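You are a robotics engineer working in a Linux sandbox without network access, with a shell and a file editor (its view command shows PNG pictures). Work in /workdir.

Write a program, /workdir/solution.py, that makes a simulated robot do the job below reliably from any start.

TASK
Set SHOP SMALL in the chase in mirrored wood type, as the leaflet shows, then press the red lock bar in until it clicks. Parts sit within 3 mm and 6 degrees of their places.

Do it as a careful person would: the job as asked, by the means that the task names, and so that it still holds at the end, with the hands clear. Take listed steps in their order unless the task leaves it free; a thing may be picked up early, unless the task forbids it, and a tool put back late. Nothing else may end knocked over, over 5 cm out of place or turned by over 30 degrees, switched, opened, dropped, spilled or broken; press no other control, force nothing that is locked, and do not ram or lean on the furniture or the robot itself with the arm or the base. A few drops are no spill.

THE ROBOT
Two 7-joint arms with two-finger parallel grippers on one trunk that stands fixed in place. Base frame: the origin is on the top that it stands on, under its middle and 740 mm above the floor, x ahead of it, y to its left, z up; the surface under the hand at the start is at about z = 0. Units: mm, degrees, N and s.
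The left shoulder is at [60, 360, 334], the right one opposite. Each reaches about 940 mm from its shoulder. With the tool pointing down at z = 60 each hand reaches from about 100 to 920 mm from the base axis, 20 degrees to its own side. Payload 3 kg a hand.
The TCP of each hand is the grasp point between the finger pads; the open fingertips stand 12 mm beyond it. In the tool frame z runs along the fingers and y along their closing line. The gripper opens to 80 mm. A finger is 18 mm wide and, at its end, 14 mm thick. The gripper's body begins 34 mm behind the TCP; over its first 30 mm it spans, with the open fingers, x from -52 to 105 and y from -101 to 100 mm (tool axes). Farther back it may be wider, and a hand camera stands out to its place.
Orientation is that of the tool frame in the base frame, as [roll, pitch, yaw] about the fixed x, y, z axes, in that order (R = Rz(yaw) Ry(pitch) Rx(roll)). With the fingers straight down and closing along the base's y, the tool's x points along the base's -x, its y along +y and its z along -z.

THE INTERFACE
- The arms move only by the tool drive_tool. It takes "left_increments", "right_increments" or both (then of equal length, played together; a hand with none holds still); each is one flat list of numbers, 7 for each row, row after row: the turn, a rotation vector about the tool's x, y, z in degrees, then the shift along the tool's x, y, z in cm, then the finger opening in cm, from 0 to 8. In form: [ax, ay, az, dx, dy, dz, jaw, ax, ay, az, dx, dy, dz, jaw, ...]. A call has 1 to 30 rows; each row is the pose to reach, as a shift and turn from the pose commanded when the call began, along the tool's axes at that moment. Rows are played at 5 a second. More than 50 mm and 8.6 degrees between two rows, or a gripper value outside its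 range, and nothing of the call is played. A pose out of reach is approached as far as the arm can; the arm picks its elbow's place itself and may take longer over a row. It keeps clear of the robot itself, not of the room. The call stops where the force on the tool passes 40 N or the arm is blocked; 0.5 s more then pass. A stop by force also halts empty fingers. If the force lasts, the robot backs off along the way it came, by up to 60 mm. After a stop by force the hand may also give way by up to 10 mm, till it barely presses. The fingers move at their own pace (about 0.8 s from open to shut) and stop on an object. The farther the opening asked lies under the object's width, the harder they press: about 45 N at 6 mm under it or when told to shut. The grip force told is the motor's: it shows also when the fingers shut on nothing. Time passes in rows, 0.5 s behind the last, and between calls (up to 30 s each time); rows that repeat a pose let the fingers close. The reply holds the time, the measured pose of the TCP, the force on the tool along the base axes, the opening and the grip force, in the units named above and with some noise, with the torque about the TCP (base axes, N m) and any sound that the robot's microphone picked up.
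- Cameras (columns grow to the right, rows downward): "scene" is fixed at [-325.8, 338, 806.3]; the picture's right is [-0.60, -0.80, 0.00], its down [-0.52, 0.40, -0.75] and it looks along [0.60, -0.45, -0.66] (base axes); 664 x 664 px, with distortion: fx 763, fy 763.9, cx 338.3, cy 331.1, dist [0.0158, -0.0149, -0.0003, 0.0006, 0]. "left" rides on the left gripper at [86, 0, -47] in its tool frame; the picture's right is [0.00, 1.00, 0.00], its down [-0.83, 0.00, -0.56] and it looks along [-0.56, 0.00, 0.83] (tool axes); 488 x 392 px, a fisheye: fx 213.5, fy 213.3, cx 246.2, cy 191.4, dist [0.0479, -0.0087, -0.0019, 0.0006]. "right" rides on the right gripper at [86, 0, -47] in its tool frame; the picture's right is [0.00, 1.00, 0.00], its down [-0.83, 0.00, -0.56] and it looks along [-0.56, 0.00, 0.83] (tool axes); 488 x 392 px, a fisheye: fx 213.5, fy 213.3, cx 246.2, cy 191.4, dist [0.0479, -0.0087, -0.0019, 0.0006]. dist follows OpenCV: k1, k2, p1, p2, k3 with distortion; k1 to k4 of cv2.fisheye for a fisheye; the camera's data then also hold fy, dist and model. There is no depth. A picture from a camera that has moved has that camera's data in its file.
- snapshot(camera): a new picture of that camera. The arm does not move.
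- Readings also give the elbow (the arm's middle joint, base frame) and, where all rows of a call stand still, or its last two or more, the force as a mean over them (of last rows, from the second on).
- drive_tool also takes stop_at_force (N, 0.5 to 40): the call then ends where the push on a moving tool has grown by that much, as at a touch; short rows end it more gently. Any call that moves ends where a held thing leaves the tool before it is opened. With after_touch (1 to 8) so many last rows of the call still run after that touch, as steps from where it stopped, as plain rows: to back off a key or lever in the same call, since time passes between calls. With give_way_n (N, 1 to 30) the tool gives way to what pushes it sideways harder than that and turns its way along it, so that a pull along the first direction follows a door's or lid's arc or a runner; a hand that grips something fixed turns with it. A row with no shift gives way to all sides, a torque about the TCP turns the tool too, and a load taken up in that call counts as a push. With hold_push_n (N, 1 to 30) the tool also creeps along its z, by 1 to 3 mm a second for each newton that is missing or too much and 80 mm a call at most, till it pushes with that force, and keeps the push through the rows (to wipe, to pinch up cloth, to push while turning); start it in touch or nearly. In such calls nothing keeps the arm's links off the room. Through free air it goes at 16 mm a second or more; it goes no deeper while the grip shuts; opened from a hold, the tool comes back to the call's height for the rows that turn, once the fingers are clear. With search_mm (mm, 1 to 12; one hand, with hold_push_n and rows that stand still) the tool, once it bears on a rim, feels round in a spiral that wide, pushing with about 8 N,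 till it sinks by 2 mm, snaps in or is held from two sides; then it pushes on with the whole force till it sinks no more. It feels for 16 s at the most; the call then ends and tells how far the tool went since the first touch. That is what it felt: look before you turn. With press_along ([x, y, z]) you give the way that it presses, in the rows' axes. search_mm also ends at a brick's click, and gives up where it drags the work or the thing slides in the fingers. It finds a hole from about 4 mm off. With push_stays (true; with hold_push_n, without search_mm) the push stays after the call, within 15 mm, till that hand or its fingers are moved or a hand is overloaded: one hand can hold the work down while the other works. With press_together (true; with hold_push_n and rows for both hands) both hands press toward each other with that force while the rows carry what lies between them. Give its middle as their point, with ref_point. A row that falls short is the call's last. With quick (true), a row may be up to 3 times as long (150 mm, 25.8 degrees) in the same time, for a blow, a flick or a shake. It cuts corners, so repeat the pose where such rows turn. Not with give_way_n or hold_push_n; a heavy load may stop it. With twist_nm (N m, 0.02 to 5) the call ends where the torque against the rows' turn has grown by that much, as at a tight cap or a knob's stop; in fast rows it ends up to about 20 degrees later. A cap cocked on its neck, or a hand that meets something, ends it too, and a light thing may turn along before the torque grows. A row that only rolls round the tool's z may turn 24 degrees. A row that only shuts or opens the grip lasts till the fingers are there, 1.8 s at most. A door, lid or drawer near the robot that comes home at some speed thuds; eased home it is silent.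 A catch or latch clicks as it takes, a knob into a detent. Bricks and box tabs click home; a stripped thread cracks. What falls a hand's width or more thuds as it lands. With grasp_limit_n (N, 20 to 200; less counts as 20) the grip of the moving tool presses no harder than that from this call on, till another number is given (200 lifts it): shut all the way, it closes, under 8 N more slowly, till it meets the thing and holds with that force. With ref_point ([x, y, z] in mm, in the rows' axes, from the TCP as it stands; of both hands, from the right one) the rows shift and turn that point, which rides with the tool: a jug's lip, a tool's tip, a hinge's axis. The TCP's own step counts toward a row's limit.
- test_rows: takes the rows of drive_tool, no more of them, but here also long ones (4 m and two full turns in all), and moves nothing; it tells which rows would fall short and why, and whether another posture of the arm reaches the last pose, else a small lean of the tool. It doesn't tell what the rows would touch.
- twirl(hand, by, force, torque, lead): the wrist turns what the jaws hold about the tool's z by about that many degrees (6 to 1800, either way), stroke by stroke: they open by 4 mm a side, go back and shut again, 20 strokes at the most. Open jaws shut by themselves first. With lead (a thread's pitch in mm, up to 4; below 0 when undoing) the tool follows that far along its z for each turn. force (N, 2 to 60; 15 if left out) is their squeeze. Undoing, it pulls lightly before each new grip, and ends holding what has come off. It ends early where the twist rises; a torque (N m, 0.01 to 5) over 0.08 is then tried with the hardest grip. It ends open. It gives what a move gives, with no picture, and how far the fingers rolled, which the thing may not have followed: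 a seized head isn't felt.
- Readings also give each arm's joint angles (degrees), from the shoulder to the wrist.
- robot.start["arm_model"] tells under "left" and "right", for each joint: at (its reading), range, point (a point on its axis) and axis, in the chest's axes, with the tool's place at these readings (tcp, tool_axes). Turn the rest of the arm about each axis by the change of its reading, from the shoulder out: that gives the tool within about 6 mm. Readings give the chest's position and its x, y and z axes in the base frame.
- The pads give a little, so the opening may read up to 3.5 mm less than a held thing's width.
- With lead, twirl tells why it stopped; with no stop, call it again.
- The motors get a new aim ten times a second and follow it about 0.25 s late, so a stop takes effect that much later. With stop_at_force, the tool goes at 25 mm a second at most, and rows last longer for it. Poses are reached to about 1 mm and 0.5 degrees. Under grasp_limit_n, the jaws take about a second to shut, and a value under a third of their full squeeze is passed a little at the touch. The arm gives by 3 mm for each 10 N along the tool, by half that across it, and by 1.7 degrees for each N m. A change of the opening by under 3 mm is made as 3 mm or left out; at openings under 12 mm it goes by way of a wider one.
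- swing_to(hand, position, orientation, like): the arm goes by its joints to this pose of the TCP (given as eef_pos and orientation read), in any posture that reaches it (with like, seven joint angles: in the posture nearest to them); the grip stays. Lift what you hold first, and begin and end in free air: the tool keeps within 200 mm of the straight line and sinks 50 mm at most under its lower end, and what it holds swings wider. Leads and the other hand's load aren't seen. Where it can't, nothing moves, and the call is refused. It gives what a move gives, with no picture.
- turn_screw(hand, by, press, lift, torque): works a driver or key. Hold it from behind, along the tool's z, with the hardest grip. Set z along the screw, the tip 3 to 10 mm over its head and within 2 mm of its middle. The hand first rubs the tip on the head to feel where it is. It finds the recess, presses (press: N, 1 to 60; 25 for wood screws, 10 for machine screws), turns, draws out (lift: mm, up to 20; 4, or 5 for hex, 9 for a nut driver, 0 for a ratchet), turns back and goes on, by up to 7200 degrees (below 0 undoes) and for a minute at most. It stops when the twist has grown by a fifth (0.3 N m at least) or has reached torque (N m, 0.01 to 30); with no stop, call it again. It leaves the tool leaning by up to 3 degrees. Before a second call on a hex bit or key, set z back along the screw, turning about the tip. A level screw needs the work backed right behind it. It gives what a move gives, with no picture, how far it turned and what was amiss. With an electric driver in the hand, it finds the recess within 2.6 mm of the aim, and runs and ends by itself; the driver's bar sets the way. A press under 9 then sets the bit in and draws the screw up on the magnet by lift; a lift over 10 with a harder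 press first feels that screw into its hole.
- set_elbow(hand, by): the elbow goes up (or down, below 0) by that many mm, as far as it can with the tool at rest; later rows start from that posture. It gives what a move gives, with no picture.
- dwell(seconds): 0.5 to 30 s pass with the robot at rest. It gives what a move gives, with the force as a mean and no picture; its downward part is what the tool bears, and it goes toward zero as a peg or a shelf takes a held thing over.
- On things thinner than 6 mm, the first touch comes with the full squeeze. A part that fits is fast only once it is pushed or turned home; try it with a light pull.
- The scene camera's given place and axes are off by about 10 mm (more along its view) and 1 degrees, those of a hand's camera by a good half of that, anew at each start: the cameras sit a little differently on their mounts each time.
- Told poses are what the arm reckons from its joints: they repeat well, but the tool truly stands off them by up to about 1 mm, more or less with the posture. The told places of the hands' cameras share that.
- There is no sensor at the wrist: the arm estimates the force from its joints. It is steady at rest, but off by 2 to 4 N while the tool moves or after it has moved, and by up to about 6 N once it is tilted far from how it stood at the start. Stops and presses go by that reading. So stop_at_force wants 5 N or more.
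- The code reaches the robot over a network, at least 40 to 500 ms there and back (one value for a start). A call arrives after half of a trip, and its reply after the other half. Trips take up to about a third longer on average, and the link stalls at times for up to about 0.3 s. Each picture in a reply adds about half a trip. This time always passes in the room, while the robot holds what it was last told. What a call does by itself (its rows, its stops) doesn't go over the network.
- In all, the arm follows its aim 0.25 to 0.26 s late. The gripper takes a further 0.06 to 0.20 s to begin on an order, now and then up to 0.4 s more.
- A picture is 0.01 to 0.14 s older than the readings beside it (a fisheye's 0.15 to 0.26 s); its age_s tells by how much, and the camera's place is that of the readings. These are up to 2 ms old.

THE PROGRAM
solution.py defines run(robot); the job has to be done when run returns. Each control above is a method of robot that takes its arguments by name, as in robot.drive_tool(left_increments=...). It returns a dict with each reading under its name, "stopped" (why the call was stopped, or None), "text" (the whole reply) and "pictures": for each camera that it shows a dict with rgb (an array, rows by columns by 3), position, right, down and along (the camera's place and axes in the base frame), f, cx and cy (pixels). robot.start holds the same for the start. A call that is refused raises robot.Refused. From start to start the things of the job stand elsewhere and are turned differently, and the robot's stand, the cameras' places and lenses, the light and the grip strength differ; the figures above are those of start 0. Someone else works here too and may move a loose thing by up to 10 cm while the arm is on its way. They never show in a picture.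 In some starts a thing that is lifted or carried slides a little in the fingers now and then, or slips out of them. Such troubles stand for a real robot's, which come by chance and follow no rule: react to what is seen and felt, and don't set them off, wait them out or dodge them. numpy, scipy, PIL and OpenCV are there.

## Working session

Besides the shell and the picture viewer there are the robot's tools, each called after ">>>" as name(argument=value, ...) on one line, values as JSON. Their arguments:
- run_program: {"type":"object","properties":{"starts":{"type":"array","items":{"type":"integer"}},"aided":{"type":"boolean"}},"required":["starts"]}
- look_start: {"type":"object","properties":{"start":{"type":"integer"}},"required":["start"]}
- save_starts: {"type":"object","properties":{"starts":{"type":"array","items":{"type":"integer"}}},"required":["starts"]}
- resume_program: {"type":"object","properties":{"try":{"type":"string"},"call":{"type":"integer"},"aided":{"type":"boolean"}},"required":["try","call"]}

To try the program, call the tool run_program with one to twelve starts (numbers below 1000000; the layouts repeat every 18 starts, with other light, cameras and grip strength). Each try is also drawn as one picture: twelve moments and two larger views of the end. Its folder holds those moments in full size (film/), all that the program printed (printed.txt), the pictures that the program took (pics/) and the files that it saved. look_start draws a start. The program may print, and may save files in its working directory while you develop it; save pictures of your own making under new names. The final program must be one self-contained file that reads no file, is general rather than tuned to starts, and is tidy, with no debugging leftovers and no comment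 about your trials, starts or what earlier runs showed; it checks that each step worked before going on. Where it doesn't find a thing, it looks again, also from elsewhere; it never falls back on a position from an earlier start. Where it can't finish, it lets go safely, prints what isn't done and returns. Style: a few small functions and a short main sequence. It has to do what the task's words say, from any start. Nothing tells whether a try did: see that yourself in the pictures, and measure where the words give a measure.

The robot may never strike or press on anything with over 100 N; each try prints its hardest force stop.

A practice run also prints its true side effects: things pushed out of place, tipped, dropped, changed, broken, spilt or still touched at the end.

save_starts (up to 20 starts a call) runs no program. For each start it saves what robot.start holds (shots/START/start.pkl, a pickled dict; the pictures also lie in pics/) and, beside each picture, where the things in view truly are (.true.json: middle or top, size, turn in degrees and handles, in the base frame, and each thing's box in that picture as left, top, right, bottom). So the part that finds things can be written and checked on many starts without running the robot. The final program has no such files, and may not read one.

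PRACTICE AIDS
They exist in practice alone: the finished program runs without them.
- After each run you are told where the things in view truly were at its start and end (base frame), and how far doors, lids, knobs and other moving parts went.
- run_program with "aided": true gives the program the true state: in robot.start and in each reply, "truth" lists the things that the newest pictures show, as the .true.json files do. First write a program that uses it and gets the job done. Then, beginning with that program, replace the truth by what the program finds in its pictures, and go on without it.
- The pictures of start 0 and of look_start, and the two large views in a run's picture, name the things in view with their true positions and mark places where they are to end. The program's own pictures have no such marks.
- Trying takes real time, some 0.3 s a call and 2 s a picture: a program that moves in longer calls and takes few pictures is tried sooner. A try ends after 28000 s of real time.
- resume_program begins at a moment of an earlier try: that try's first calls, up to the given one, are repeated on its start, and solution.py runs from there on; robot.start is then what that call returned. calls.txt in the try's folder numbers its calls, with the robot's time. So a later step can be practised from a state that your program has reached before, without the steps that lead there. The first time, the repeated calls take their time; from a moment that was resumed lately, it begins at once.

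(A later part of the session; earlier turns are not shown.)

```bash
cd /workdir/dev; cat p2_vision.py
```

```text
# ------------------------------------------------------------------ seeing

class View:
    """A hand camera's picture, scaled so that the bench's colour is (1, 1, 1)."""

    def __init__(self, picture, arm, blinds):
        rgb = picture['rgb'].astype(np.float32)
        pixels = rgb[:int(0.7 * len(rgb))].reshape(-1, 3)
        red, green, blue = pixels.T
        wood = (red > 50) & (blue < 0.72 * red) & (green > 0.62 * red) & (green < 0.95 * red)
        self.image = rgb / np.median(pixels[wood] if wood.any() else pixels + 1, axis=0)
        axes = np.column_stack([picture['right'], picture['down'], picture['along']])
        self.told = frame(picture['position'], Rotation.from_matrix(axes))
        self.lens, self.arm, self.tool = picture, arm, arm.tool
        self.blinds = placed(arm.tool, fingers(arm.width) + PALM[:1], 1.5) + blinds

    @property
    def camera(self):
        return self.told @ self.arm.mount

    def project(self, points, nudge=np.eye(4)):
        camera, lens = self.camera @ nudge, self.lens
        p = (points - camera[:3, 3]) @ camera[:3, :3]
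        radius = norm(p[..., :2], axis=-1, keepdims=True) + 1e-9
        angle = np.arctan2(radius, p[..., 2:])
        bent = angle * np.polyval([*lens['dist'][3::-1], 1], np.minimum(angle, 1.3) ** 2)
        return p[..., :2] / radius * bent * (lens['f'], lens['fy']) + (lens['cx'], lens['cy'])

    def shows(self, points, blinds=()):
        size = np.array(self.image.shape[1::-1])
        off_centre = self.project(points) - size / 2
        inside = (abs(off_centre) < size / 2 - 4).all(-1) & (norm(off_centre, axis=-1) < size[0] / 2 - 10)
        inside[inside] = ~hidden(self.camera[:3, 3], points[inside], [*self.blinds, *blinds])
        return inside

    def colours(self, pixels):
        return cv2.remap(self.image, pixels.astype(np.float32), None, cv2.INTER_CUBIC)


def find_edges(view, model, T, span, blinds):
    """Match the model's silhouette with the picture, searching span pixels to each side.

    Returns the model points in view, the pixels found (NaN where none) and the outward directions.
    """
    points = carried(T, model[:, :3])
    one, other = model[:, 3:6] @ T[:3, :3].T, model[:, 6:9] @ T[:3, :3].T
    to_eye = unit(view.camera[:3, 3] - points)
    facing = np.array([(one * to_eye).sum(1), (other * to_eye).sum(1)])
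    use = (facing.max(0) > 0.25) & (facing.min(0) < 0) & view.shows(points, blinds)
    if not use.any():
        return np.zeros((0, 3)), np.zeros((0, 2)), np.zeros((0, 2))
    points, one, other, model = points[use], one[use], other[use], model[use]
    pixels = view.project(points)
    out = unit(view.project(points + np.cross(one, other)) - pixels)[:, ::-1] * (1, -1)
    out *= np.sign(((view.project(points + one + other) - pixels) * out).sum(1))[:, None]
    steps = np.arange(-span - 1, span + 1.1, 0.5)
    profile = (view.colours(pixels[:, None] + out[:, None] * steps[:, None]) * model[:, None, 9:]).sum(2)
    fall, steps = profile[:, :-4] - profile[:, 4:], steps[2:-2]
    best = (fall * (1 - 0.4 * (steps / span) ** 2)).argmax(1).clip(1, len(steps) - 2)
    before, peak, after = (fall[np.arange(len(fall)), best + i] for i in (-1, 0, 1))
    shift = steps[best] + 0.25 * (before - after) / np.minimum(before - 2 * peak + after, -1e-6)
    shift[(peak < 0.04) | (abs(shift - steps[best]) > 0.75)] = np.nan
    return model[:, :3], pixels + out * shift[:, None], out


def fit(model, views, T, leeway, spans=(5, 3, 2, 2), blinds=(), pivot=None):
    """Refine a pose by its outline; return it and the share of the outline that the pictures bear out.

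    leeway tells how far it may plausibly be off along and about the axes of pivot (its own if none).
    """
    pivot = T if pivot is None else pivot
    models = [model(view) if callable(model) else model for view in views]
    prior, change = np.diag(1 / np.square(leeway)), np.zeros(6)

    def posed(x):
        return pivot @ pose(*x) @ inv(pivot) @ T

    def misfit(x):
        return np.concatenate([((view.project(carried(posed(x), points)) - pixels) * out).sum(1)
                               for view, (points, pixels, out) in zip(views, matches)])

    for span in spans:
        matches = [find_edges(view, m, posed(change), span, blinds) for view, m in zip(views, models)]
        error = misfit(change)
        found = np.isfinite(error)
        if found.sum() < 10:
            return T, 0.0
        slope = np.column_stack([(misfit(change + 0.01 * e) - error)[found] / 0.01 for e in np.eye(6)])
        step = np.zeros(6)
        for _ in range(6):
            weighted = slope.T / (1 + ((error[found] + slope @ step) / (0.2 * span)) ** 2) / (0.4 * span) ** 2
            step = -np.linalg.solve(weighted @ slope + prior, weighted @ error[found] + prior @ change)
        change += step
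    return posed(change), np.mean(abs(np.nan_to_num(misfit(change), nan=99)) < 0.4 * spans[-1])


def best_fit(fits):
    return max(fits, key=lambda f: f[1], default=(None, 0))


def ramp(value, low, high):
    return np.clip((value - low) / (high - low), 0, 1)


def shades(view, points):
    """How much a grid of points looks like each of the things, from 0 to 1."""
    red, green, blue = np.moveaxis(view.colours(view.project(points)), -1, 0)
    redness = (red - 1.2 * green + 0.2 * blue) / (abs(red + green) + 0.1)
    reddish = ramp(redness, 0.05, 0.15)
    neutral = ramp(blue - 0.85 * red + norm(points - view.camera[:3, 3], axis=-1) / 1500, 0.1, 0.18)  # hue blurs with range
    return {'black': np.maximum(ramp(red, 0.65, 0.25) * neutral, ramp(red, 0.25, 0.15)) * (1 - reddish),
            'brown': reddish, 'red': reddish, 'bright red': ramp(redness, 0.3, 0.38),
            'white': ramp(np.minimum(blue, 2.5 * red), 1.1, 1.4),
            'bench': (abs(redness) < 0.07) & (abs(blue - green) < 0.25 * green) & (green > 0.4)}


class Plan:
    """A view as it lies on a level plane, seen from above."""

    def __init__(self, view, height, scale, reach, blinds=()):
        self.eye, self.scale = view.camera[:3, 3], scale
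        steps = np.arange(-reach, reach, scale)
        x, y = np.meshgrid(self.eye[0] + steps, self.eye[1] + steps)
        self.points = np.dstack([x, y, np.full(x.shape, height)])
        coarse = view.shows(self.eye + (self.points[::3, ::3] - self.eye) / (1 - height / self.eye[2]), blinds)
        self.seen = np.kron(coarse, np.ones((3, 3), bool))[:len(x), :len(x)]
        self.shades = {name: shade * self.seen for name, shade in shades(view, self.points).items()}

    def blobs(self, colour, least, most, on_bench=0.0):
        """The patches of a colour whose area is in a range and that are wholly in view, as masks."""
        count, labels, stats, _ = cv2.connectedComponentsWithStats(np.uint8(self.shades[colour] > 0.5))
        for i in range(1, count):
            if least < stats[i, cv2.CC_STAT_AREA] * self.scale ** 2 < most:
                mask = cv2.dilate(np.uint8(labels == i), np.ones((5, 5))) > 0
                around = cv2.dilate(np.uint8(mask), np.ones((13, 13))) > mask
                if self.seen[mask].mean() > 0.97 and self.shades['bench'][around].mean() >= on_bench:
                    yield mask

    def match(self, colour, mask, points, turns):
        """Of several poses of a cloud, the one that looks most like a blob: the likeness and its pose there."""
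        spots, weights = self.points[mask], self.shades[colour][mask]
        middle = weights @ spots / weights.sum()
        slant = (self.eye - middle)[:2] / (self.eye - middle)[2]
        turned = carried(turns, points)
        flat = turned[..., :2] - (turned[..., 2:] - middle[2]) * slant
        centres = flat.mean(1)
        cells = np.rint((flat - centres[:, None] + (middle - spots[0])[:2]) / self.scale).astype(int)
        own = np.rint((spots - spots[0])[:, :2] / self.scale).astype(int)
        low = min(cells.min(), own.min())
        sheets = np.zeros((len(turns), *[max(cells.max(), own.max()) - low + 1] * 2), bool)
        sheets[np.arange(len(turns))[:, None], cells[..., 0] - low, cells[..., 1] - low] = True
        likeness = sheets[:, own[:, 0] - low, own[:, 1] - low] @ weights / np.sqrt(sheets.sum((1, 2))) / norm(weights)
        best = likeness.argmax()
        return likeness[best], pose(*(middle[:2] - centres[best])) @ turns[best]


def headings(step, whole=360):
    return np.array([pose(rz=a) for a in np.arange(0, whole, step)])


def fit_chase(view, T):
    """The chase's pose as a view shows it, from a rough guess, and its support."""
    return best_fit(fit(CHASE_EDGES, [view], T @ pose(x, y), (10, 10, 15, 1, 1, 4), (9, 7, 5, 3, 2, 2))
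                    for x in (-13, 0, 13) for y in (-13, 0, 13))


def find_chase(views):
    """The chase's rough pose, from the view that shows it best; None if none does."""
    matches = []
    for view in views:
        plan = Plan(view, RIM, 4.0, 520)
        matches += [(*plan.match('black', mask, CHASE_CLOUD, headings(4, 180)), view)
                    for mask in plan.blobs('black', 5000, 16000)]
    likeness, T, view = max(matches, key=lambda m: m[0], default=(0, None, None))
    T, support = best_fit(fit_chase(view, T @ pose(rz=turn)) for turn in (0, 180) if likeness > 0.6)
    return pose(*T[:2, 3], rz=heading(T)) if support > 0.6 else None


def calibrate(arm, fits, chase):
    """Work out how an arm's camera sits from the chase's poses as its views show them; return the chase's true pose."""
    points = CHASE_EDGES[::15, :3]
    seen = [(view, view.project(carried(T, points))) for view, T, support in fits
            if support > 0.6 and view.shows(carried(T, points)).mean() > 0.7]

    def misfits(x):
        moved, nudge = carried(chase @ pose(x[0], x[1], rz=x[2]), points), inv(arm.mount) @ pose(*x[3:])
        return np.array([(view.project(moved, nudge) - pixels).ravel() for view, pixels in seen])

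    while seen:
        x = least_squares(lambda x: np.r_[x[3:] / (6, 6, 12, 0.7, 0.7, 0.7), misfits(x).ravel()], np.zeros(9), loss='soft_l1').x
        errors = misfits(x).std(axis=1)
        if errors.max() < 1.5:
            arm.mount = pose(*x[3:])
            return chase @ pose(x[0], x[1], rz=x[2])
        del seen[errors.argmax()]
    raise Setback(f"the {arm.side} camera can't be checked against the chase")


def lower_edge(view):
    """Where in a view there is most likely a straight edge as long as the leaflet's, white behind it."""
    plan = Plan(view, 0, 5.0, 700)
    shade = np.float32(2 * plan.shades['white'] - plan.seen)
    x, y = np.meshgrid(*[np.arange(-250, 251, 5.0)] * 2)
    matches = []
    for turn in headings(3):
        along, back = x * turn[0, 0] + y * turn[1, 0], x * turn[0, 1] + y * turn[1, 1]
        sheet = (abs(along) < 210) & (back > 0) & (back < 15)
        around = (abs(along) < 245) & (back > -20) & (back < 15) & ~sheet
        score = cv2.filter2D(shade, -1, sheet / sheet.sum() - around / around.sum())
        score[(plan.points - plan.eye) @ turn[:3, 1] < 0] = 0
        matches.append((score.max(), pose(*plan.points.reshape(-1, 3)[score.argmax()]) @ turn))
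    return max(matches, key=lambda m: m[0])[1]


def fit_leaflet(views, T):
    """The leaflet's pose, from a guess, and by how many points the views bear it out."""
    sheet, support = fit(LEAFLET_EDGES, views, T @ SHEET, (10, 10, 0.1, 0.1, 0.1, 3), (12, 8, 6, 5), pivot=T)
    return sheet @ inv(SHEET), (support - 0.35) * sum(v.shows(carried(sheet, LEAFLET_EDGES[:, :3])).sum() for v in views)


def find_leaflet(views):
    """The leaflet's pose; None if the views don't agree on one."""
    T, points = best_fit(fit_leaflet(views, lower_edge(view)) for view in views)
    return T if points > 15 else None


@dataclass(eq=False)
class Part:
    name: str
    pose: np.ndarray
    doubt: float = 0      # about from how far it was seen, more if aslant or in part; 0 if seen from all sides
    support: float = 1    # how much of its outline was seen

    @property
    def kind(self):
        return KINDS[self.name]

    @property
    def middle(self):
        return (self.pose @ (0, 0, self.kind.size[2] / 2, 1))[:3]

    @property
    def foot(self):
        return carried(self.pose, self.kind.skin)[:, 2].min()

    @property
    def flat(self):
        """The pose that it has once it lies flat on the bench."""
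        rest = RESTS[rest_of(self.pose)]
        return pose(*self.middle[:2], rz=heading(self.pose @ inv(rest))) @ self.kind.resting(rest)

    @property
    def tumbled(self):
        """Whether it is a letter that shows its wood rather than its face."""
        return self.kind.colour == 'black' and rest_of(self.pose) > 0

    @property
    def wood(self):
        """In its own frame, what may hide a tumbled letter's face."""
        return [box(self.kind.skin.min(0), (*self.kind.size[:2] / 2, SHOULDER))] * self.tumbled

    def boxes(self, margin=0):
        return placed(self.pose, self.kind.boxes, margin)

    def edges(self, view):
        """Its edges, but for those that a view shows behind or against the part itself."""
        kind, eye = self.kind, (inv(self.pose) @ view.camera)[:3, 3]
        if self.tumbled:
            face = kind.edges[~hidden(eye, kind.edges[:, :3], self.wood)]
            return np.vstack([face, top_face(kind.body(PALE), self.pose[2, :3])])
        beside = kind.edges[:, :3] + 1.5 * (kind.edges[:, 3:6] + kind.edges[:, 6:9])
        return kind.edges[~hidden(eye, 2 * beside - eye, kind.boxes if self.name == 'bar' else [])]

    def filling(self, view, blinds):
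        """For points of its coloured bulk: how much a view shows that colour there; NaN where it can't."""
        points = carried(self.pose, self.kind.cloud[::len(self.kind.cloud) // 100])
        shown = view.shows(points, [*blinds, *placed(self.pose, self.wood)])
        return np.where(shown, shades(view, points[None])[self.kind.colour][0], np.nan)


def rests(kind):
    """The ways in which a part may lie on the bench, each at all headings."""
    upright = headings(7.5, 180 if kind.either_way else 360)
    return [upright] if kind.colour == 'black' else [upright, headings(7.5) @ kind.resting(pose(rx=90))]


def refit(part, view, blinds, leeway=(5, 5, 0.1, 0.3, 0.3, 8)):
    """A part as a view shows it, starting from where it is thought to be."""
    pivot = pose(*part.middle, rz=heading(part.pose))
    if part.name == 'bar':
        leeway = np.maximum(leeway, (0, 0, 0, 4, 0, 0))    # it rocks on its side
    T, support = fit(part.edges, [view], part.pose, leeway, blinds=blinds, pivot=pivot)
    T = pose(z=part.foot - Part(part.name, T).foot) @ T
    filling, sight = Part(part.name, T).filling(view, blinds), view.camera[:3, 3] - part.middle
    support *= ramp(np.nansum(filling) / max(1, np.isfinite(filling).sum()), 0.2, 0.45)
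    return Part(part.name, T, sight @ sight / sight[2] + 400 * (1 - support) + 1000 * np.isnan(filling).mean(), support)


def find_parts(view, blinds):
    """The loose parts in a view."""
    plan = Plan(view, 20, 1.5, min(520, 1.7 * view.camera[2, 3]), blinds)
    blobs = [('black', mask) for mask in plan.blobs('black', 120, 1300, 0.2)]
    blobs += [('red' if plan.shades['bright red'][mask].mean() > 0.15 else 'brown', mask)
              for mask in plan.blobs('brown', 600, 7000, 0.2)]
    parts = []
    for colour, mask in blobs:
        guesses = [(*plan.match(colour, mask, kind.cloud, turns), name)
                   for name, kind in KINDS.items() if kind.colour == colour for turns in rests(kind)]
        best = max(likeness for likeness, _, _ in guesses)
        fits = [(likeness, refit(Part(name, T), view, blinds)) for likeness, T, name in guesses
                if likeness > max(0.72, best - 0.07)]
        if fits:
            part = max(fits, key=lambda f: f[0] + 0.3 * f[1].support)[1]
            if part.support > 0.45:
                parts.append(part)
    return parts


GRID = np.arange(-128, 128) * 1.5    # round the place where a lost part is looked for


def guesses_at(name, views, place, taken):
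    """Poses near a place, in any rest and on top of anything, in which a part's top face fits the views' edges."""
    kind, (x, y) = KINDS[name], np.meshgrid(place[0] + GRID, place[1] + GRID)

    @cache
    def slopes(colour, height):
        total = 0
        for view in views:
            shade = view.colours(view.project(np.dstack([x, y, np.full(x.shape, height)]))) @ colour
            down_y, down_x = np.gradient(-cv2.GaussianBlur(shade, (0, 0), 1.0))
            total += (down_x + 1j * down_y) / (np.hypot(down_x, down_y) + 0.02)
        return fft2(np.complex64(total))

    for rest in map(kind.resting, RESTS[:5 if kind.colour == 'brown' else 6]):
        face = top_face(kind.body(PALE) if Part(name, rest).tumbled else kind.edges, rest[2, :3])
        level = np.median(carried(rest, face[:, :3])[:, 2])
        face = face[abs(carried(rest, face[:, :3])[:, 2] - level) < 6]
        heights = 3 * (round(level / 3) + np.arange(11))
        turns, best, which = headings(7.5) @ rest, np.zeros(x.shape), np.zeros((*x.shape, 2), int)
        for i, turn in enumerate(turns):
            column, row = np.rint(carried(turn, face[:, :3])[:, :2].T / 1.5).astype(int)
            kernel = np.zeros(x.shape, np.complex64)
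            kernel[row, column] = unit(face[:, 3:6] + face[:, 6:9]) @ turn[:3, :3].T @ (1, 1j, 0)
            kernel = fft2(kernel).conj()
            for height in heights:
                score = ifft2(slopes(tuple(face[0, 9:]), height) * kernel).real
                which[score > best], best = (i, height), np.maximum(best, score)
        found = 0
        while found < kind.size.max() / 14 and best.any():
            at = np.unravel_index(best.argmax(), best.shape)
            (i, height), best[np.hypot(x - x[at], y - y[at]) < 15] = which[at], 0
            guess = Part(name, pose(x[at], y[at], height - level) @ turns[i])
            if distance(guess.middle[None], taken) > 3:
                found += 1
                yield guess
                yield Part(name, pose(*guess.middle, rz=180) @ pose(*-guess.middle) @ guess.pose)


def settle(part, views, blinds):
    """A part as several views show it, at any height and tilt, and by how many points they bear it out."""
    T, support = fit(part.edges, views, part.pose, (4, 4, 4, 12, 12, 8), (6, 4, 3, 2, 2), blinds, pose(*part.middle))
    part = Part(part.name, T, 0, support)
    edge = [(support - 0.5) * len(find_edges(view, part.edges(view), T, 2, blinds)[0]) for view in views]
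    filling = np.nansum([part.filling(view, blinds) - (0.25 if part.tumbled else 0.6) for view in views])
    wood = np.mean([shades(view, carried(T, part.kind.skin * 0.6)[None])['bench'] for view in views])
    plausible = support > 0.6 and sum(edge) - max(edge) > 15 and (part.kind.colour != 'black' or wood > 0.25)
    return part, plausible * (sum(edge) + filling + 8 * min(0, part.foot + 1))


def find_lost(name, views, place, known, blinds):
    """A part that lies near a place in any way, beside the known parts; None if the views bear out none."""
    taken = [b for part in known for b in part.boxes()]
    fits = [settle(guess, views, blinds + taken) for guess in guesses_at(name, views, place, taken)]
    part, points = best_fit((part, points - 0.1 * norm(part.middle[:2] - place[:2])) for part, points in fits
                            if distance(part.middle[None], taken) > 3)
    return part if points > 35 else None
```

```bash
cd /workdir/dev; cat p3_arm.py
```

```text
# ------------------------------------------------------------------ the arms

DOWN = pose(ry=180)
LIFT = 40    # how far a hand hovers above where it grips or lets go
PARK = np.array([-45.0, -35, 0, 125, 0, 90, -45])    # joint angles with the hand up and out to the side
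TUCKED = (-65, 0, 165, 0, 80)    # the middle joints' angles with the hand drawn in, to pass the camera mast
PALM = [box((-24, -101, -100), (24, 101, -34)), box((-52, -45, -85), (-24, 45, -42)),
        box((24, -18, -85), (105, 18, -55)), box((66, -18, -55), (92, 18, -34))]
PALM_POINTS = outline(placed(np.eye(4), PALM, 3), 35)
GUARDED = outline(placed(np.eye(4), PALM[::2], 4) + PALM[1:2], 30)    # the robot keeps these 105 mm from its posts
MAST = [box((-48, -48, 0), (48, 48, 100)), box((-112, -30, 95), (78, 30, 128)),
        box((-25, -25, 0), (25, 25, 900), pose(z=110, ry=-18))]


def fingers(opening):
    """Tips and shanks, in the tool frame."""
    inner = opening / 2
    finger = [box((-9, inner, -9), (9, inner + 14.5, 12)), box((-11, inner, -36), (11, inner + 26, -9))]
    return finger + placed(pose(rz=180), finger)


@cache
def hand_points(opening):
    return np.vstack([PALM_POINTS, outline(fingers(opening)[::2], 9.5), outline(fingers(opening)[1::2], 30)])


def raised(T, by=LIFT):
    return pose(z=by) @ T


class Arm:
    def __init__(self, robot, side):
        self.robot, self.side, self.out = robot, side, 1 if side == 'left' else -1
        model, chest = robot.start['arm_model'][side], robot.start['chest position']
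        self.zero, self.axes, self.pivots = np.array(model['at']), unit(np.array(model['axis'])), np.add(model['point'], chest)
        self.low, self.high = (np.array(model['range']) + (4, -4)).T
        self.zero_tool = frame(np.add(model['tcp'], chest), Rotation.from_matrix(np.transpose(model['tool_axes'])))
        self.shoulder = self.pivots[0]
        self.base = placed(pose(*self.shoulder[:2]), [box((-155, -95, 0), (72, 95, 20)), box((-135, -70, 0), (62, 70, 140)),
                                                      box((-58, -58, 0), (58, 58, 390))])
        self.posts = [box((x, y, 0), (x, y, 90)) for x, y, _ in (self.shoulder, self.shoulder * (1, -1, 1))]
        self.mount = np.eye(4)    # how the camera truly sits, against its told place
        self.jaw, self.parked, self.clicked = 80, False, False
        self.note(robot.start)

    def note(self, reply):
        self.tool = frame(reply[f'{self.side}_eef_pos'],
                          Rotation.from_euler('xyz', reply[f'{self.side}_orientation'], degrees=True))
        self.joints = np.array(reply[f'{self.side}_joint angles'])
        self.width = reply[f'{self.side}_grip_width']
        self.clicked |= any(sound in str(reply.get('heard')) for sound in ('snap', 'click'))
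        return reply

    def drive(self, poses=(), jaw=None, step=25, rest=0, **options):
        """Go in straight lines through poses, at most step mm a row, and rest there for some rows."""
        self.jaw = self.jaw if jaw is None else jaw
        path = [self.tool]
        for target in poses:
            start, way = path[-1], offset(inv(path[-1]) @ target)
            count = int(max(norm(way[:3]) / step, norm(way[3:]) / min(step, 8))) + 1
            path += [start @ pose(*way * (i + 1) / count) for i in range(count)]
        path = path[1:] + path[-1:] * rest
        for first in range(0, len(path), 30):
            rows = [offset(inv(self.tool) @ T) for T in path[first:first + 30]]
            flat = [float(v) for row in rows for v in (*row[3:], *row[:3] / 10, self.jaw / 10)]
            reply = self.note(self.robot.drive_tool(**{f'{self.side}_increments': flat}, **options))
            if reply['stopped']:
                return reply
        if apart(self.tool, path[-1])[0] > 8:
            raise Setback(f"the {self.side} hand fell short")
        return reply

    def swing(self, joints, stride):
        """Go to a posture on a straight line of the joints, in legs so short that the arm keeps to it."""
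        self.parked = False
        count = int(abs((joints - self.joints) * (1, 1, 1, 1, 1, 1, 0.4)).max() / stride) + 1
        for stop in np.linspace(self.joints, joints, count + 1)[1:]:
            way = self.chain(np.linspace(self.joints, stop, 8))[0][1:]
            turn = Rotation.from_matrix(way[-1, :3, :3]).as_euler('xyz', degrees=True)
            try:
                reply = self.note(self.robot.swing_to(hand=self.side, position=way[-1, :3, 3].tolist(),
                                                      orientation=turn.tolist(), like=stop.tolist()))
            except self.robot.Refused:
                reply = self.drive(way)
            if reply['stopped'] or not near(self.tool, way[-1], 5):
                raise Setback(f"the {self.side} arm didn't arrive: {reply['stopped']}")

    def chain(self, joints):
        """For postures: the tool's poses, and the points and axes of the joints."""
        T, pivots, axes = np.eye(4)[None].repeat(len(joints), 0), [], []
        for angles, pivot, axis in zip((joints - self.zero).T, self.pivots, self.axes):
            pivots.append(T[:, :3, :3] @ pivot + T[:, :3, 3])
            axes.append(T[:, :3, :3] @ axis)
            link = np.eye(4)[None].repeat(len(joints), 0)
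            link[:, :3, :3] = Rotation.from_rotvec(np.outer(angles, axis), degrees=True).as_matrix()
            link[:, :3, 3] = pivot - link[:, :3, :3] @ pivot
            T = T @ link
        return T @ self.zero_tool, np.stack(pivots, 1), np.stack(axes, 1)

    def solve(self, targets, joints, rounds=25):
        """Postures for tool poses, each from a first guess, and whether they reach."""
        step = np.zeros_like(joints)
        for _ in range(rounds):
            tools, pivots, axes = self.chain(joints)
            turn = Rotation.from_matrix(targets[:, :3, :3] @ tools[:, :3, :3].swapaxes(1, 2)).as_rotvec()
            error = np.hstack([targets[:, :3, 3] - tools[:, :3, 3], 200 * turn])
            stuck = ((joints <= self.low) & (step <= 0)) | ((joints >= self.high) & (step >= 0))
            ease = np.where(stuck, 0.02, (1, 1, 0.4, 1, 1, 1, 1))
            J = np.concatenate([np.cross(axes, tools[:, None, :3, 3] - pivots), 200 * axes], 2) * ease[..., None]
            step = np.degrees(J @ np.linalg.solve(J.swapaxes(1, 2) @ J + 30 * np.eye(6), error[..., None]))[..., 0] * ease
            joints = np.clip(joints + step / np.maximum(1, abs(step).max(1, keepdims=True) / 25), self.low, self.high)
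        return joints, norm(error, axis=1) < 0.5

    def links(self, joints):
        """For postures: the tool's poses, and balls that cover the arm from the upper arm on, with their radii."""
        tools, pivots, axes = self.chain(joints)
        elbow, wrist, flange, back = pivots[:, 3], pivots[:, 4], pivots[:, 6], -tools[:, :3, 2]
        balls = [0.4 * pivots[:, 0] + 0.6 * elbow, elbow, (2 * elbow + wrist) / 3, (elbow + 2 * wrist) / 3,
                 wrist + 55 * axes[:, 5], wrist - 55 * axes[:, 5], flange + 107 * back, flange + 30 * back]
        return tools, np.stack(balls, 1), np.array([80, 100, 70, 75, 62, 62, 58, 58])

    def boxes(self, joints):
        """The room that this arm takes up in a posture."""
        tools, balls, radii = self.links(joints[None])
        shoulder = box((-58, -130, -75), (58, 130, 60), pose(*self.shoulder, rz=-self.out * joints[0]))
        return [*self.base, shoulder, *placed(tools[0], PALM + fingers(80)),
                *[box(ball - 0.9 * r, ball + 0.9 * r) for ball, r in zip(balls[0], radii)]]

    def room(self, tools, points, obstacles):
        """For tool poses: the least gap between points that ride with the tool and obstacles, or the arms' bases."""
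        return np.minimum(distance(carried(tools, points), [*obstacles, *placed(np.eye(4), self.base, 8)]).min(1),
                          distance(carried(tools, GUARDED), self.posts).min(1) - 105)

    def clearance(self, joints, points, tall, low=()):
        """For postures: the least gap to tall and low obstacles. The points ride with the tool."""
        tools, balls, radii = self.links(joints)
        return np.min([self.room(tools, points, [*tall, *low]),
                       (distance(balls, [*tall, *low[:1]]) - radii).min(1),
                       (distance(balls[:, 4:], self.base) - radii[4:]).min(1)], axis=0)

    def postures(self, targets, tall, lift=LIFT):
        """For tool poses: the easiest posture a lift above each, from which it is reached, and its cost (inf if none)."""
        shapes = np.array([(*shape, roll) for roll in (-135, 45) for shape in
                           [(0, 20, 0, 130, 0, 30), (-30, 15, 10, 163, -115, 0), (30, 15, -10, 163, 115, 0)]], float)
        targets = np.repeat(targets, len(shapes), axis=0)
        guesses = np.resize(shapes, (len(targets), 7))
        reach = targets[:, :2, 3] - self.shoulder[:2]
        guesses[:, 0] -= self.out * np.degrees(np.arctan2(reach[:, 1], reach[:, 0]))
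        lower, reached = self.solve(targets, guesses)
        upper, hovers = self.solve(raised(targets, lift), lower, 8)
        good = reached & hovers & (abs(upper - lower).max(1) < 30) & (abs(lower[:, 2]) < 80) & (lower[:, 3] > 35)
        cost = np.where(good, 0, np.inf)
        for joints in (lower[good], upper[good]) if good.any() else ():
            gap = self.clearance(joints, PALM_POINTS, tall)
            slack = np.minimum(joints - self.low, self.high - joints)
            cost[good] += (np.where(gap > 0, np.exp(-abs(gap) / 8), np.inf) + np.exp(-slack / 5).sum(1)
                           + (joints[:, 2] / 70) ** 2 + (joints[:, 4] / 120) ** 2 + np.exp((35 - joints[:, 3]) / 12))
        best = cost.reshape(-1, len(shapes)).argmin(1) + np.arange(0, len(cost), len(shapes))
        return upper[best], cost[best]

    def detour(self, start, goal, clearance):
        """The postures to swing through on a short and low way to a goal posture; None if none is clear."""
        allowed = min(2, *clearance(np.array([start, goal])) - 1)
        asides = [(0, 0, 25), (0, 0, 60), (0, 0, 140), (0, 0, 280), *[(x, y, 40) for x, y in rectangle(80, 80)], (-170, 0, 60)]
        guesses = np.repeat(np.linspace(start, goal, 5), len(asides), axis=0)
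        targets = self.chain(guesses)[0]
        targets[:, :3, 3] += np.tile(asides, (5, 1))
        stops = self.solve(targets, guesses, 15)[0]
        stops = np.vstack([start, goal, stops[clearance(stops) > 2]])
        costs = norm(stops[:, None] - stops, axis=2) + 15 + 0.3 * self.chain(stops)[0][:, 2, 3]
        clear = {}
        while len(clear) < 400:
            before, path = dijkstra(costs, indices=0, return_predecessors=True)[1], [1]
            if before[1] < 0:
                break
            while path[0]:
                path.insert(0, before[path[0]])
            for a, b in set(zip(path, path[1:])) - set(clear):
                steps = np.linspace(stops[a], stops[b], int(abs(stops[a] - stops[b]).max() / 3) + 3)
                clear[a, b] = clearance(steps).min() >= allowed
                costs[a, b] *= clear[a, b]
            if all(clear[leg] for leg in zip(path, path[1:])):
                return list(stops[path[1:]])
        return None

    def route(self, start, goal, points, tall, low):
        """The postures to swing through on a clear way, if need be with the hand drawn in."""
        for stops in ([start, goal], [start, *[np.r_[end[0], TUCKED, end[6]] for end in (start, goal)], goal]):
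            ways = [self.detour(a, b, lambda joints: self.clearance(joints, points, tall, low))
                    for a, b in zip(stops, stops[1:])]
            if None not in ways:
                return sum(ways, [])
        raise Setback(f'the {self.side} arm finds no clear way')
```

```bash
cd /workdir/dev; cat p4_job.py
```

```text
# ------------------------------------------------------------------ what is where

def slab(height):
    return box((-2000, -2000, -500), (2000, 2000, height))


def hand_at(x, y, z, heading):
    """A tool pose with the fingers down and the camera looking along a heading."""
    return pose(x, y, z, rz=heading) @ DOWN


# Hand poses from which the left camera looks over the bench; the right one's are their mirror images.
OVERVIEW = [(420, 250, 310, 0), (400, 220, 310, 180)]
SEARCH = [(450, 480, 200, 0), (380, 480, 200, 180), (330, 60, 200, 0), (300, 60, 220, 180), (400, 250, 200, 90),
          (400, 250, 200, -90), (160, 160, 290, 180), (-20, 90, 320, 180), (640, 330, 320, -90), (640, 330, 320, 90)]


class Bench:
    """The robot at its bench, and what it knows of the things there."""

    def __init__(self, robot):
        self.robot = robot
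        self.arms = [Arm(robot, 'left'), Arm(robot, 'right')]
        self.chase = self.leaflet = None
        self.loose, self.set = [], []
        self.missed = {}    # where parts were last before they went missing
        self.laid = []      # the names of the parts that were laid out anew
        self.failed = []    # arms and tool poses with which a grip went wrong

    def other(self, arm):
        return self.arms[1 - self.arms.index(arm)]

    def tall(self, arm, parked=True):
        """What an arm has to keep clear of, with the other arm parked or as it stands."""
        other = self.other(arm)
        leaflet = [slab(275)] if self.leaflet is None else placed(self.leaflet, LEAFLET_BOXES, 8)
        return leaflet + placed(np.eye(4), MAST + other.boxes(PARK if parked else other.joints), 6)

    def low(self, but=None):
        """The bench, the chase and the parts, which the fingers have to keep clear of."""
        parts = [b for part in self.loose + self.set if part is not but for b in part.boxes(1.5)]
        return [slab(1.5)] + placed(self.chase, CHASE_WALLS + CHASE_PLATE, 1) + parts

    def travel(self, arm, joints, load=None):
        """Swing an arm to a posture above all parts, with the other arm out of its way."""
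        other = self.other(arm)
        if not other.parked and joints is not PARK:
            self.travel(other, PARK)
        points = np.vstack([hand_points(round(arm.width)), *([] if load is None else [load])])
        floor = np.clip(arm.chain(np.array([arm.joints, joints]))[0][:, 2, 3].min() - 50, 32, 70)
        low = [slab(floor)] + [b for part in self.loose + self.set if part.middle[2] > 17 for b in part.boxes(3)]
        for stop in arm.route(arm.joints, joints, points, self.tall(arm, parked=False), low):
            arm.swing(stop, 50 if load is None else 25)
        arm.parked = joints is PARK

    def hover(self, arm, tool):
        joints, cost = arm.postures(tool[None], self.tall(arm), 0)
        if np.isinf(cost[0]):
            raise Setback(f"the {arm.side} hand can't get there")
        self.travel(arm, joints[0])

    def snap(self, arm, jaw=None):
        arm.drive(jaw=jaw, rest=2 if jaw in (None, arm.jaw) else 5)
        other = self.other(arm)
        picture = self.robot.snapshot(camera=arm.side)['pictures'][arm.side]
        return View(picture, arm, MAST + arm.base + other.boxes(other.joints))

    def views(self, arm, tools):
        """Pictures from those of some tool poses that the arm can get to."""
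        for tool in tools:
            try:
                self.hover(arm, tool)
            except Setback:
                continue
            yield self.snap(arm, 80)

    def sweep(self, spots):
        for arm in self.arms:
            yield from self.views(arm, [hand_at(x, arm.out * y, z, arm.out * turn) for x, y, z, turn in spots])

    def blinds(self):
        return placed(self.leaflet, LEAFLET_BOXES, 6) + placed(self.chase, [box((-85, -77, 0), (85, 77, RIM + 1))]) + \
            [b for part in self.set for b in part.boxes(1)]

    def notice(self, view):
        """Bring the list of loose parts up to date with a view."""
        found, kept = find_parts(view, self.blinds()), []
        for old in self.loose:
            again = refit(old, view, placed(self.leaflet, LEAFLET_BOXES, 6))
            twins = [part for part in found if distance(part.middle[None], old.boxes(6)) < 0]
            found = [part for part in found if part not in twins]
            best = min(twins + [again] * bool(again.support > 0.5), key=lambda part: part.doubt, default=None)
            if old.doubt and best and best.doubt < max(old.doubt, 350):
                kept.append(best)
            elif not old.doubt or best or again.doubt - 400 * (1 - again.support) > 400:
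                kept.append(old)
            else:
                self.missed[old.name] = old.middle
        self.loose = kept + found

    def survey(self):
        """Find the chase, the leaflet and the parts, and measure against the chase how the cameras sit."""
        for arm in self.arms:
            arm.drive([raised(arm.tool, max(0, 320 - arm.tool[2, 3]))], 80)
        views, further = list(self.sweep(OVERVIEW)), self.sweep([(x, y, 320, turn) for x, y, _, turn in SEARCH])
        self.chase, self.leaflet = find_chase(views), find_leaflet(views)
        while self.chase is None or self.leaflet is None:
            views.append(next(further, None))
            if views[-1] is None:
                raise Setback("the chase or the leaflet can't be found")
            self.chase, self.leaflet = find_chase(views), find_leaflet(views)
        for arm in self.arms[::-1]:
            close = list(itertools.islice(self.views(arm, self.chase @ headings(90) @ hand_at(-15, 0, 120, 0)), 3))
            views += close
            self.chase = calibrate(arm, [(view, *fit_chase(view, self.chase)) for view in close], self.chase)
            self.chase = calibrate(arm, [(view, *fit(CHASE_EDGES, [view], self.chase, (5, 5, 5, 1, 1, 2), (5, 4, 3, 2, 2)))
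                                         for view in views if view.arm is arm], self.chase)
        self.leaflet = fit_leaflet(views, self.leaflet)[0]
        for view in views:
            self.notice(view)

    def views_round(self, place):
        """Pictures of a place from as many sides as an arm can get to, each from as near as it can."""
        for turn in (0, 90, 180, 270, 45, 135, 225, 315):
            tools = [pose(*place[:2], rz=turn) @ hand_at(-back, 0, z, 0) for back, z in ((0, 120), (60, 170), (140, 270))]
            arms = sorted(self.arms, key=lambda arm: arm.parked)
            yield from itertools.islice((view for arm in arms for view in self.views(arm, tools)), 1)

    def search(self, name, place):
        """Look from all sides for a part near a place, however it lies; return it (None if not there) and the views."""
        views, self.missed[name] = list(itertools.islice(self.views_round(place), 4)), place
        blinds = placed(self.leaflet, LEAFLET_BOXES, 6) + placed(self.chase, CHASE_WALLS)
        part = find_lost(name, views, place, self.loose + self.set, blinds) if len(views) > 1 else None
        self.loose += [part] if part else []
        for view in views:
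            self.notice(view)
        if part:
            propped = distance(carried(part.flat, part.kind.skin), self.low(but=part)[1:] + blinds).min() < 4
            if near(part.flat, part.pose, *((3, 4) if propped else (6, 15))):
                part.pose, part.doubt = part.flat, 300 * (rest_of(part.pose) == 0)
        return part, views

    def looks(self, name):
        """Ever wider looks for a part: where it went missing, over the whole bench, and closely place by place."""
        last = self.missed.get(name, self.chase[:3, 3])
        if name in self.missed:
            yield self.search(name, last)
        for view in self.sweep(OVERVIEW + SEARCH):
            yield self.notice(view)
        places = [np.array((x, y)) for x in (100, 310, 520) for y in range(-525, 526, 210)]
        for place in sorted(places, key=lambda place: norm(place - last[:2])):
            yield self.search(name, place)

    def find(self, name):
        """A loose part of this name; the one nearest to the chase goes first."""
        for _ in itertools.chain([None], self.looks(name)):
            parts = [part for part in self.loose if part.name == name]
            if parts:
                return min(parts, key=lambda part: norm(part.middle - self.chase[:3, 3]))
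        raise Setback(f"the {name} can't be found")


# ------------------------------------------------------------------ choosing a grip

SPARE = 12    # how much wider than a part the fingers come down


@dataclass(eq=False)
class Grip:
    pose: np.ndarray       # of the tool in the part's frame, once the jaws are shut
    width: float
    cost: float = 0
    let_go: np.ndarray = None    # how it leaves the part on the bench, at the origin
    twist: float = 0       # the jaws may come down turned or shifted, and draw the part in as they shut
    shift: float = 0

    @property
    def opening(self):
        return round(self.width + SPARE + 2 * abs(self.shift) + abs(self.twist) / 2)

    def tool(self, T):
        """The tool's pose at a part in this pose, before the jaws shut."""
        tool = T @ self.pose
        return pose(*tool[:3, 3], rz=self.twist) @ pose(*-tool[:3, 3]) @ tool @ pose(y=self.shift)


@dataclass
class Move:
    """A way to carry a part, with the arm's postures above both ends."""
    arm: Arm
    grip: Grip
    start: np.ndarray
    cost: float
    goal: np.ndarray = None
    end: np.ndarray = None
    sets: bool = False    # into the chase, rather than on to the bench


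def setting_grips(kind):
    height, width = kind.grip
    return [Grip(pose(z=height, rz=turn) @ DOWN, width) for turn in (0, 180)]


@cache
def all_grips(kind):
    """Grips from all sides and at several depths, with enough of the pads on the part."""
    onto, pad = [pose(rz=90), np.eye(4), pose(rx=90)], np.array([(x, 0, z) for x in range(-8, 9, 2) for z in range(-8, 12, 2)])
    grips = [Grip(pose(*point) @ onto[axis] @ pose(ry=lean) @ pose(z=back, rz=turn) @ DOWN, width,
                  back / 10 + 0.6 * any(point[:2]))
             for point, axis, width in kind.holds for lean in np.arange(0, 360, 7.5) for turn in (0, 180)
             for back in (0, 4, 7, 10, 14, 18)]
    return [g for g in grips if distance(carried(g.pose, hand_points(g.width + 3)), kind.boxes).min() > 0.5
            and (distance(carried(g.pose, pad), kind.boxes) < 0).mean() > 0.15]


def strain(grip, T):
    """The cost of the hand's lean at a part that lies on the bench in this pose; inf if the hand can't be there."""
    tool = T @ grip.pose
    free = tool[2, 2] < -0.49 and abs(tool[2, 1]) < 0.2 and carried(tool, hand_points(grip.opening))[:, 2].min() > 1.5
    return (np.degrees(np.arccos(min(1, -tool[2, 2]))) / 35) ** 2 if free else np.inf


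@cache
def laying_grips(kind, before, after):
    """Grips that take a part from one rest to another, the easiest first.

    As the hand can't lean far, a rolled part may be let go a little tipped, so that it settles by itself.
    """
    lying, flat, rated = kind.resting(RESTS[before]), kind.resting(RESTS[after]), []
    skin = carried(flat, kind.skin)
    for grip in [g for g in all_grips(kind) if strain(g, lying) < np.inf]:
        axis = (flat @ grip.pose)[:3, 1]
        foot = abs(skin[skin[:, 2] < 0.5] @ np.cross(axis, (0, 0, 1))).max()
        safe = 0.65 * np.degrees(np.arctan2(foot, skin[:, 2].max() / 2)) * (before != after)
        ends = [kind.resting(pose(0, 0, 0, *axis * tip) @ flat) for tip in (0, -12, 12, -22, 22) if abs(tip) <= safe]
        options = [replace(grip, let_go=T, cost=grip.cost + (carried(T, kind.skin)[:, 2].max() - skin[:, 2].max()) / 12)
                   for T in ends]
        rated.append(min(((g.cost + strain(g, lying) + strain(g, g.let_go), g) for g in options), key=lambda r: r[0]))
    return [grip for rating, grip in sorted(rated, key=lambda r: r[0]) if rating < np.inf]


def sweeping(grips):
    """Grips for a part in a tight spot."""
    for grip, twist, shift in itertools.product(grips, (-30, -15, 0, 15, 30), (-24, -12, 0, 12, 24)):
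        grip = replace(grip, cost=grip.cost + abs(twist) / 15 + abs(shift) / 12, twist=twist, shift=shift)
        if grip.opening <= 80:
            yield grip


def approaches(bench, arm, part, tools, grips):
    """For grips at tool poses: the postures above them and their costs (inf where the hand has no room)."""
    joints, costs, tall = np.zeros((len(tools), 7)), np.full(len(tools), np.inf), bench.tall(arm)
    obstacles = [b for b in tall + bench.low(but=part) if distance(tools[:, :3, 3], [b]).min(initial=np.inf) < 170]
    lean = np.degrees(np.arccos(np.clip(-tools[:, 2, 2], -1, 1)))
    openings, ease = np.array([g.opening for g in grips]), (lean / 35) ** 2 + [g.cost for g in grips]
    for opening in set(openings):
        mine = (lean < 61) & (abs(tools[:, 2, 1]) < 0.5) & (openings == opening)
        gap = arm.room(tools[mine], hand_points(opening), obstacles)
        costs[mine] = np.where(gap > 0, np.exp(-abs(gap) / 2) + ease[mine], np.inf)
    costs[np.argsort(costs)[400:]] = np.inf
    free = np.isfinite(costs)
    if free.any():
        joints[free], effort = arm.postures(tools[free], tall)
        costs[free] += effort
    return joints, costs


def pickups(bench, part, grips):
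    """The ways to take a part up with these grips, the easiest first."""
    moves, tools = [], np.array([g.tool(part.pose) for g in grips]).reshape(-1, 4, 4)
    for arm in bench.arms:
        for grip, tool, start, cost in zip(grips, tools, *approaches(bench, arm, part, tools, grips)):
            failures = np.isfinite(cost) and sum(arm is a and near(T, tool) for a, T in bench.failed)
            if np.isfinite(cost) and failures < 2:
                there = near(arm.tool, raised(tool))
                moves.append(Move(arm, grip, start, cost + 0.4 * arm.parked + 4 * failures - 2 * there))
    return sorted(moves, key=lambda move: move.cost)


def endings(bench, arm, kind, grip, goal):
    """For the poses that a part may have at its goal: the cost of getting there with a grip, the pose and the posture."""
    goals = np.array([goal, goal @ pose(rz=180)] if kind.either_way else [goal])
    ends, costs = arm.postures(goals @ grip.pose, bench.tall(arm), LIFT - BED)
    return zip(costs, goals, ends)


def plan_setting(bench, part, goal):
    """The easiest move that takes an upright part straight to its goal in the chase; None if there is none."""
    moves = [replace(move, goal=T, end=end, sets=True, cost=move.cost + cost + abs(end - move.start).max() / 400)
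             for move in pickups(bench, part, setting_grips(part.kind))
             for cost, T, end in endings(bench, move.arm, part.kind, move.grip, goal)
             if np.isfinite(cost) and part.pose[2, 2] > 0.996]
    return min(moves, key=lambda move: move.cost, default=None)


def free_spots(bench, part, count):
    """Places near the chase with room for a part and the fingers, the roomiest first."""
    spots = carried(bench.chase, np.array([(x, y, 3.0) for x in range(-360, 361, 30) for y in range(-210, 31, 30)]))
    tall = placed(bench.leaflet, LEAFLET_BOXES) + MAST + [b for arm in bench.arms for b in arm.base]
    room = np.minimum(distance(spots, bench.low(but=part)[1:]) - part.kind.size.max() / 2, distance(spots, tall) - 110)
    chosen = []
    for i in np.argsort(-room):
        if room[i] > 12 and len(chosen) < count and all(norm(spots[i] - spot) > 80 for spot in chosen):
            chosen.append(spots[i])
    return [pose(x, y) for x, y, _ in chosen]


def plan_laying(bench, part, goal, count=6):
    """A move that lays a part out on the bench: a roll nearer to upright if that is easy, else in a handier place."""
    kind, rest, moves = part.kind, rest_of(part.pose), []
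    rolls = min(2, len(kind.next_rests(rest)))
    spots = np.array([spot @ turn for spot in free_spots(bench, part, count) for turn in headings(45)]).reshape(-1, 4, 4)

    def reach(arm, grip, T):
        return approaches(bench, arm, part, spots @ T @ grip.pose, [Grip(grip.pose, grip.width)] * len(spots))

    @cache
    def onward(after):
        """For each spot: the cost of the move that has to follow."""
        grips = [g for last in kind.next_rests(after) for g in laying_grips(kind, after, last)[:4]] or setting_grips(kind)
        return np.min([reach(arm, grip, kind.resting(RESTS[after]))[1]
                       + (0 if after else np.log1p(min(e[0] for e in endings(bench, arm, kind, grip, goal))))
                       for arm in bench.arms for grip in grips], axis=0)

    aims = [(after, laying_grips(kind, rest, after)) for after in [*kind.next_rests(rest), rest]]
    for after, grips in aims + [(rest, sweeping(aims[-1][1]))]:
        extra = (4 + 2 * bench.laid.count(part.name)) * rolls * (after == rest)
        for move in pickups(bench, part, list(grips))[:8]:
            ends, costs = reach(move.arm, move.grip, move.grip.let_go)
            moves += [replace(move, goal=spot @ move.grip.let_go, end=end,
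                              cost=move.cost + cost + extra + abs(end - move.start).max() / 200)
                      for spot, end, cost in zip(spots, ends, costs + onward(after)) if np.isfinite(cost)]
        if any(move.cost < 5.5 + 2.5 * rolls + extra for move in moves):
            break
    return min(moves, key=lambda move: move.cost, default=None)
```

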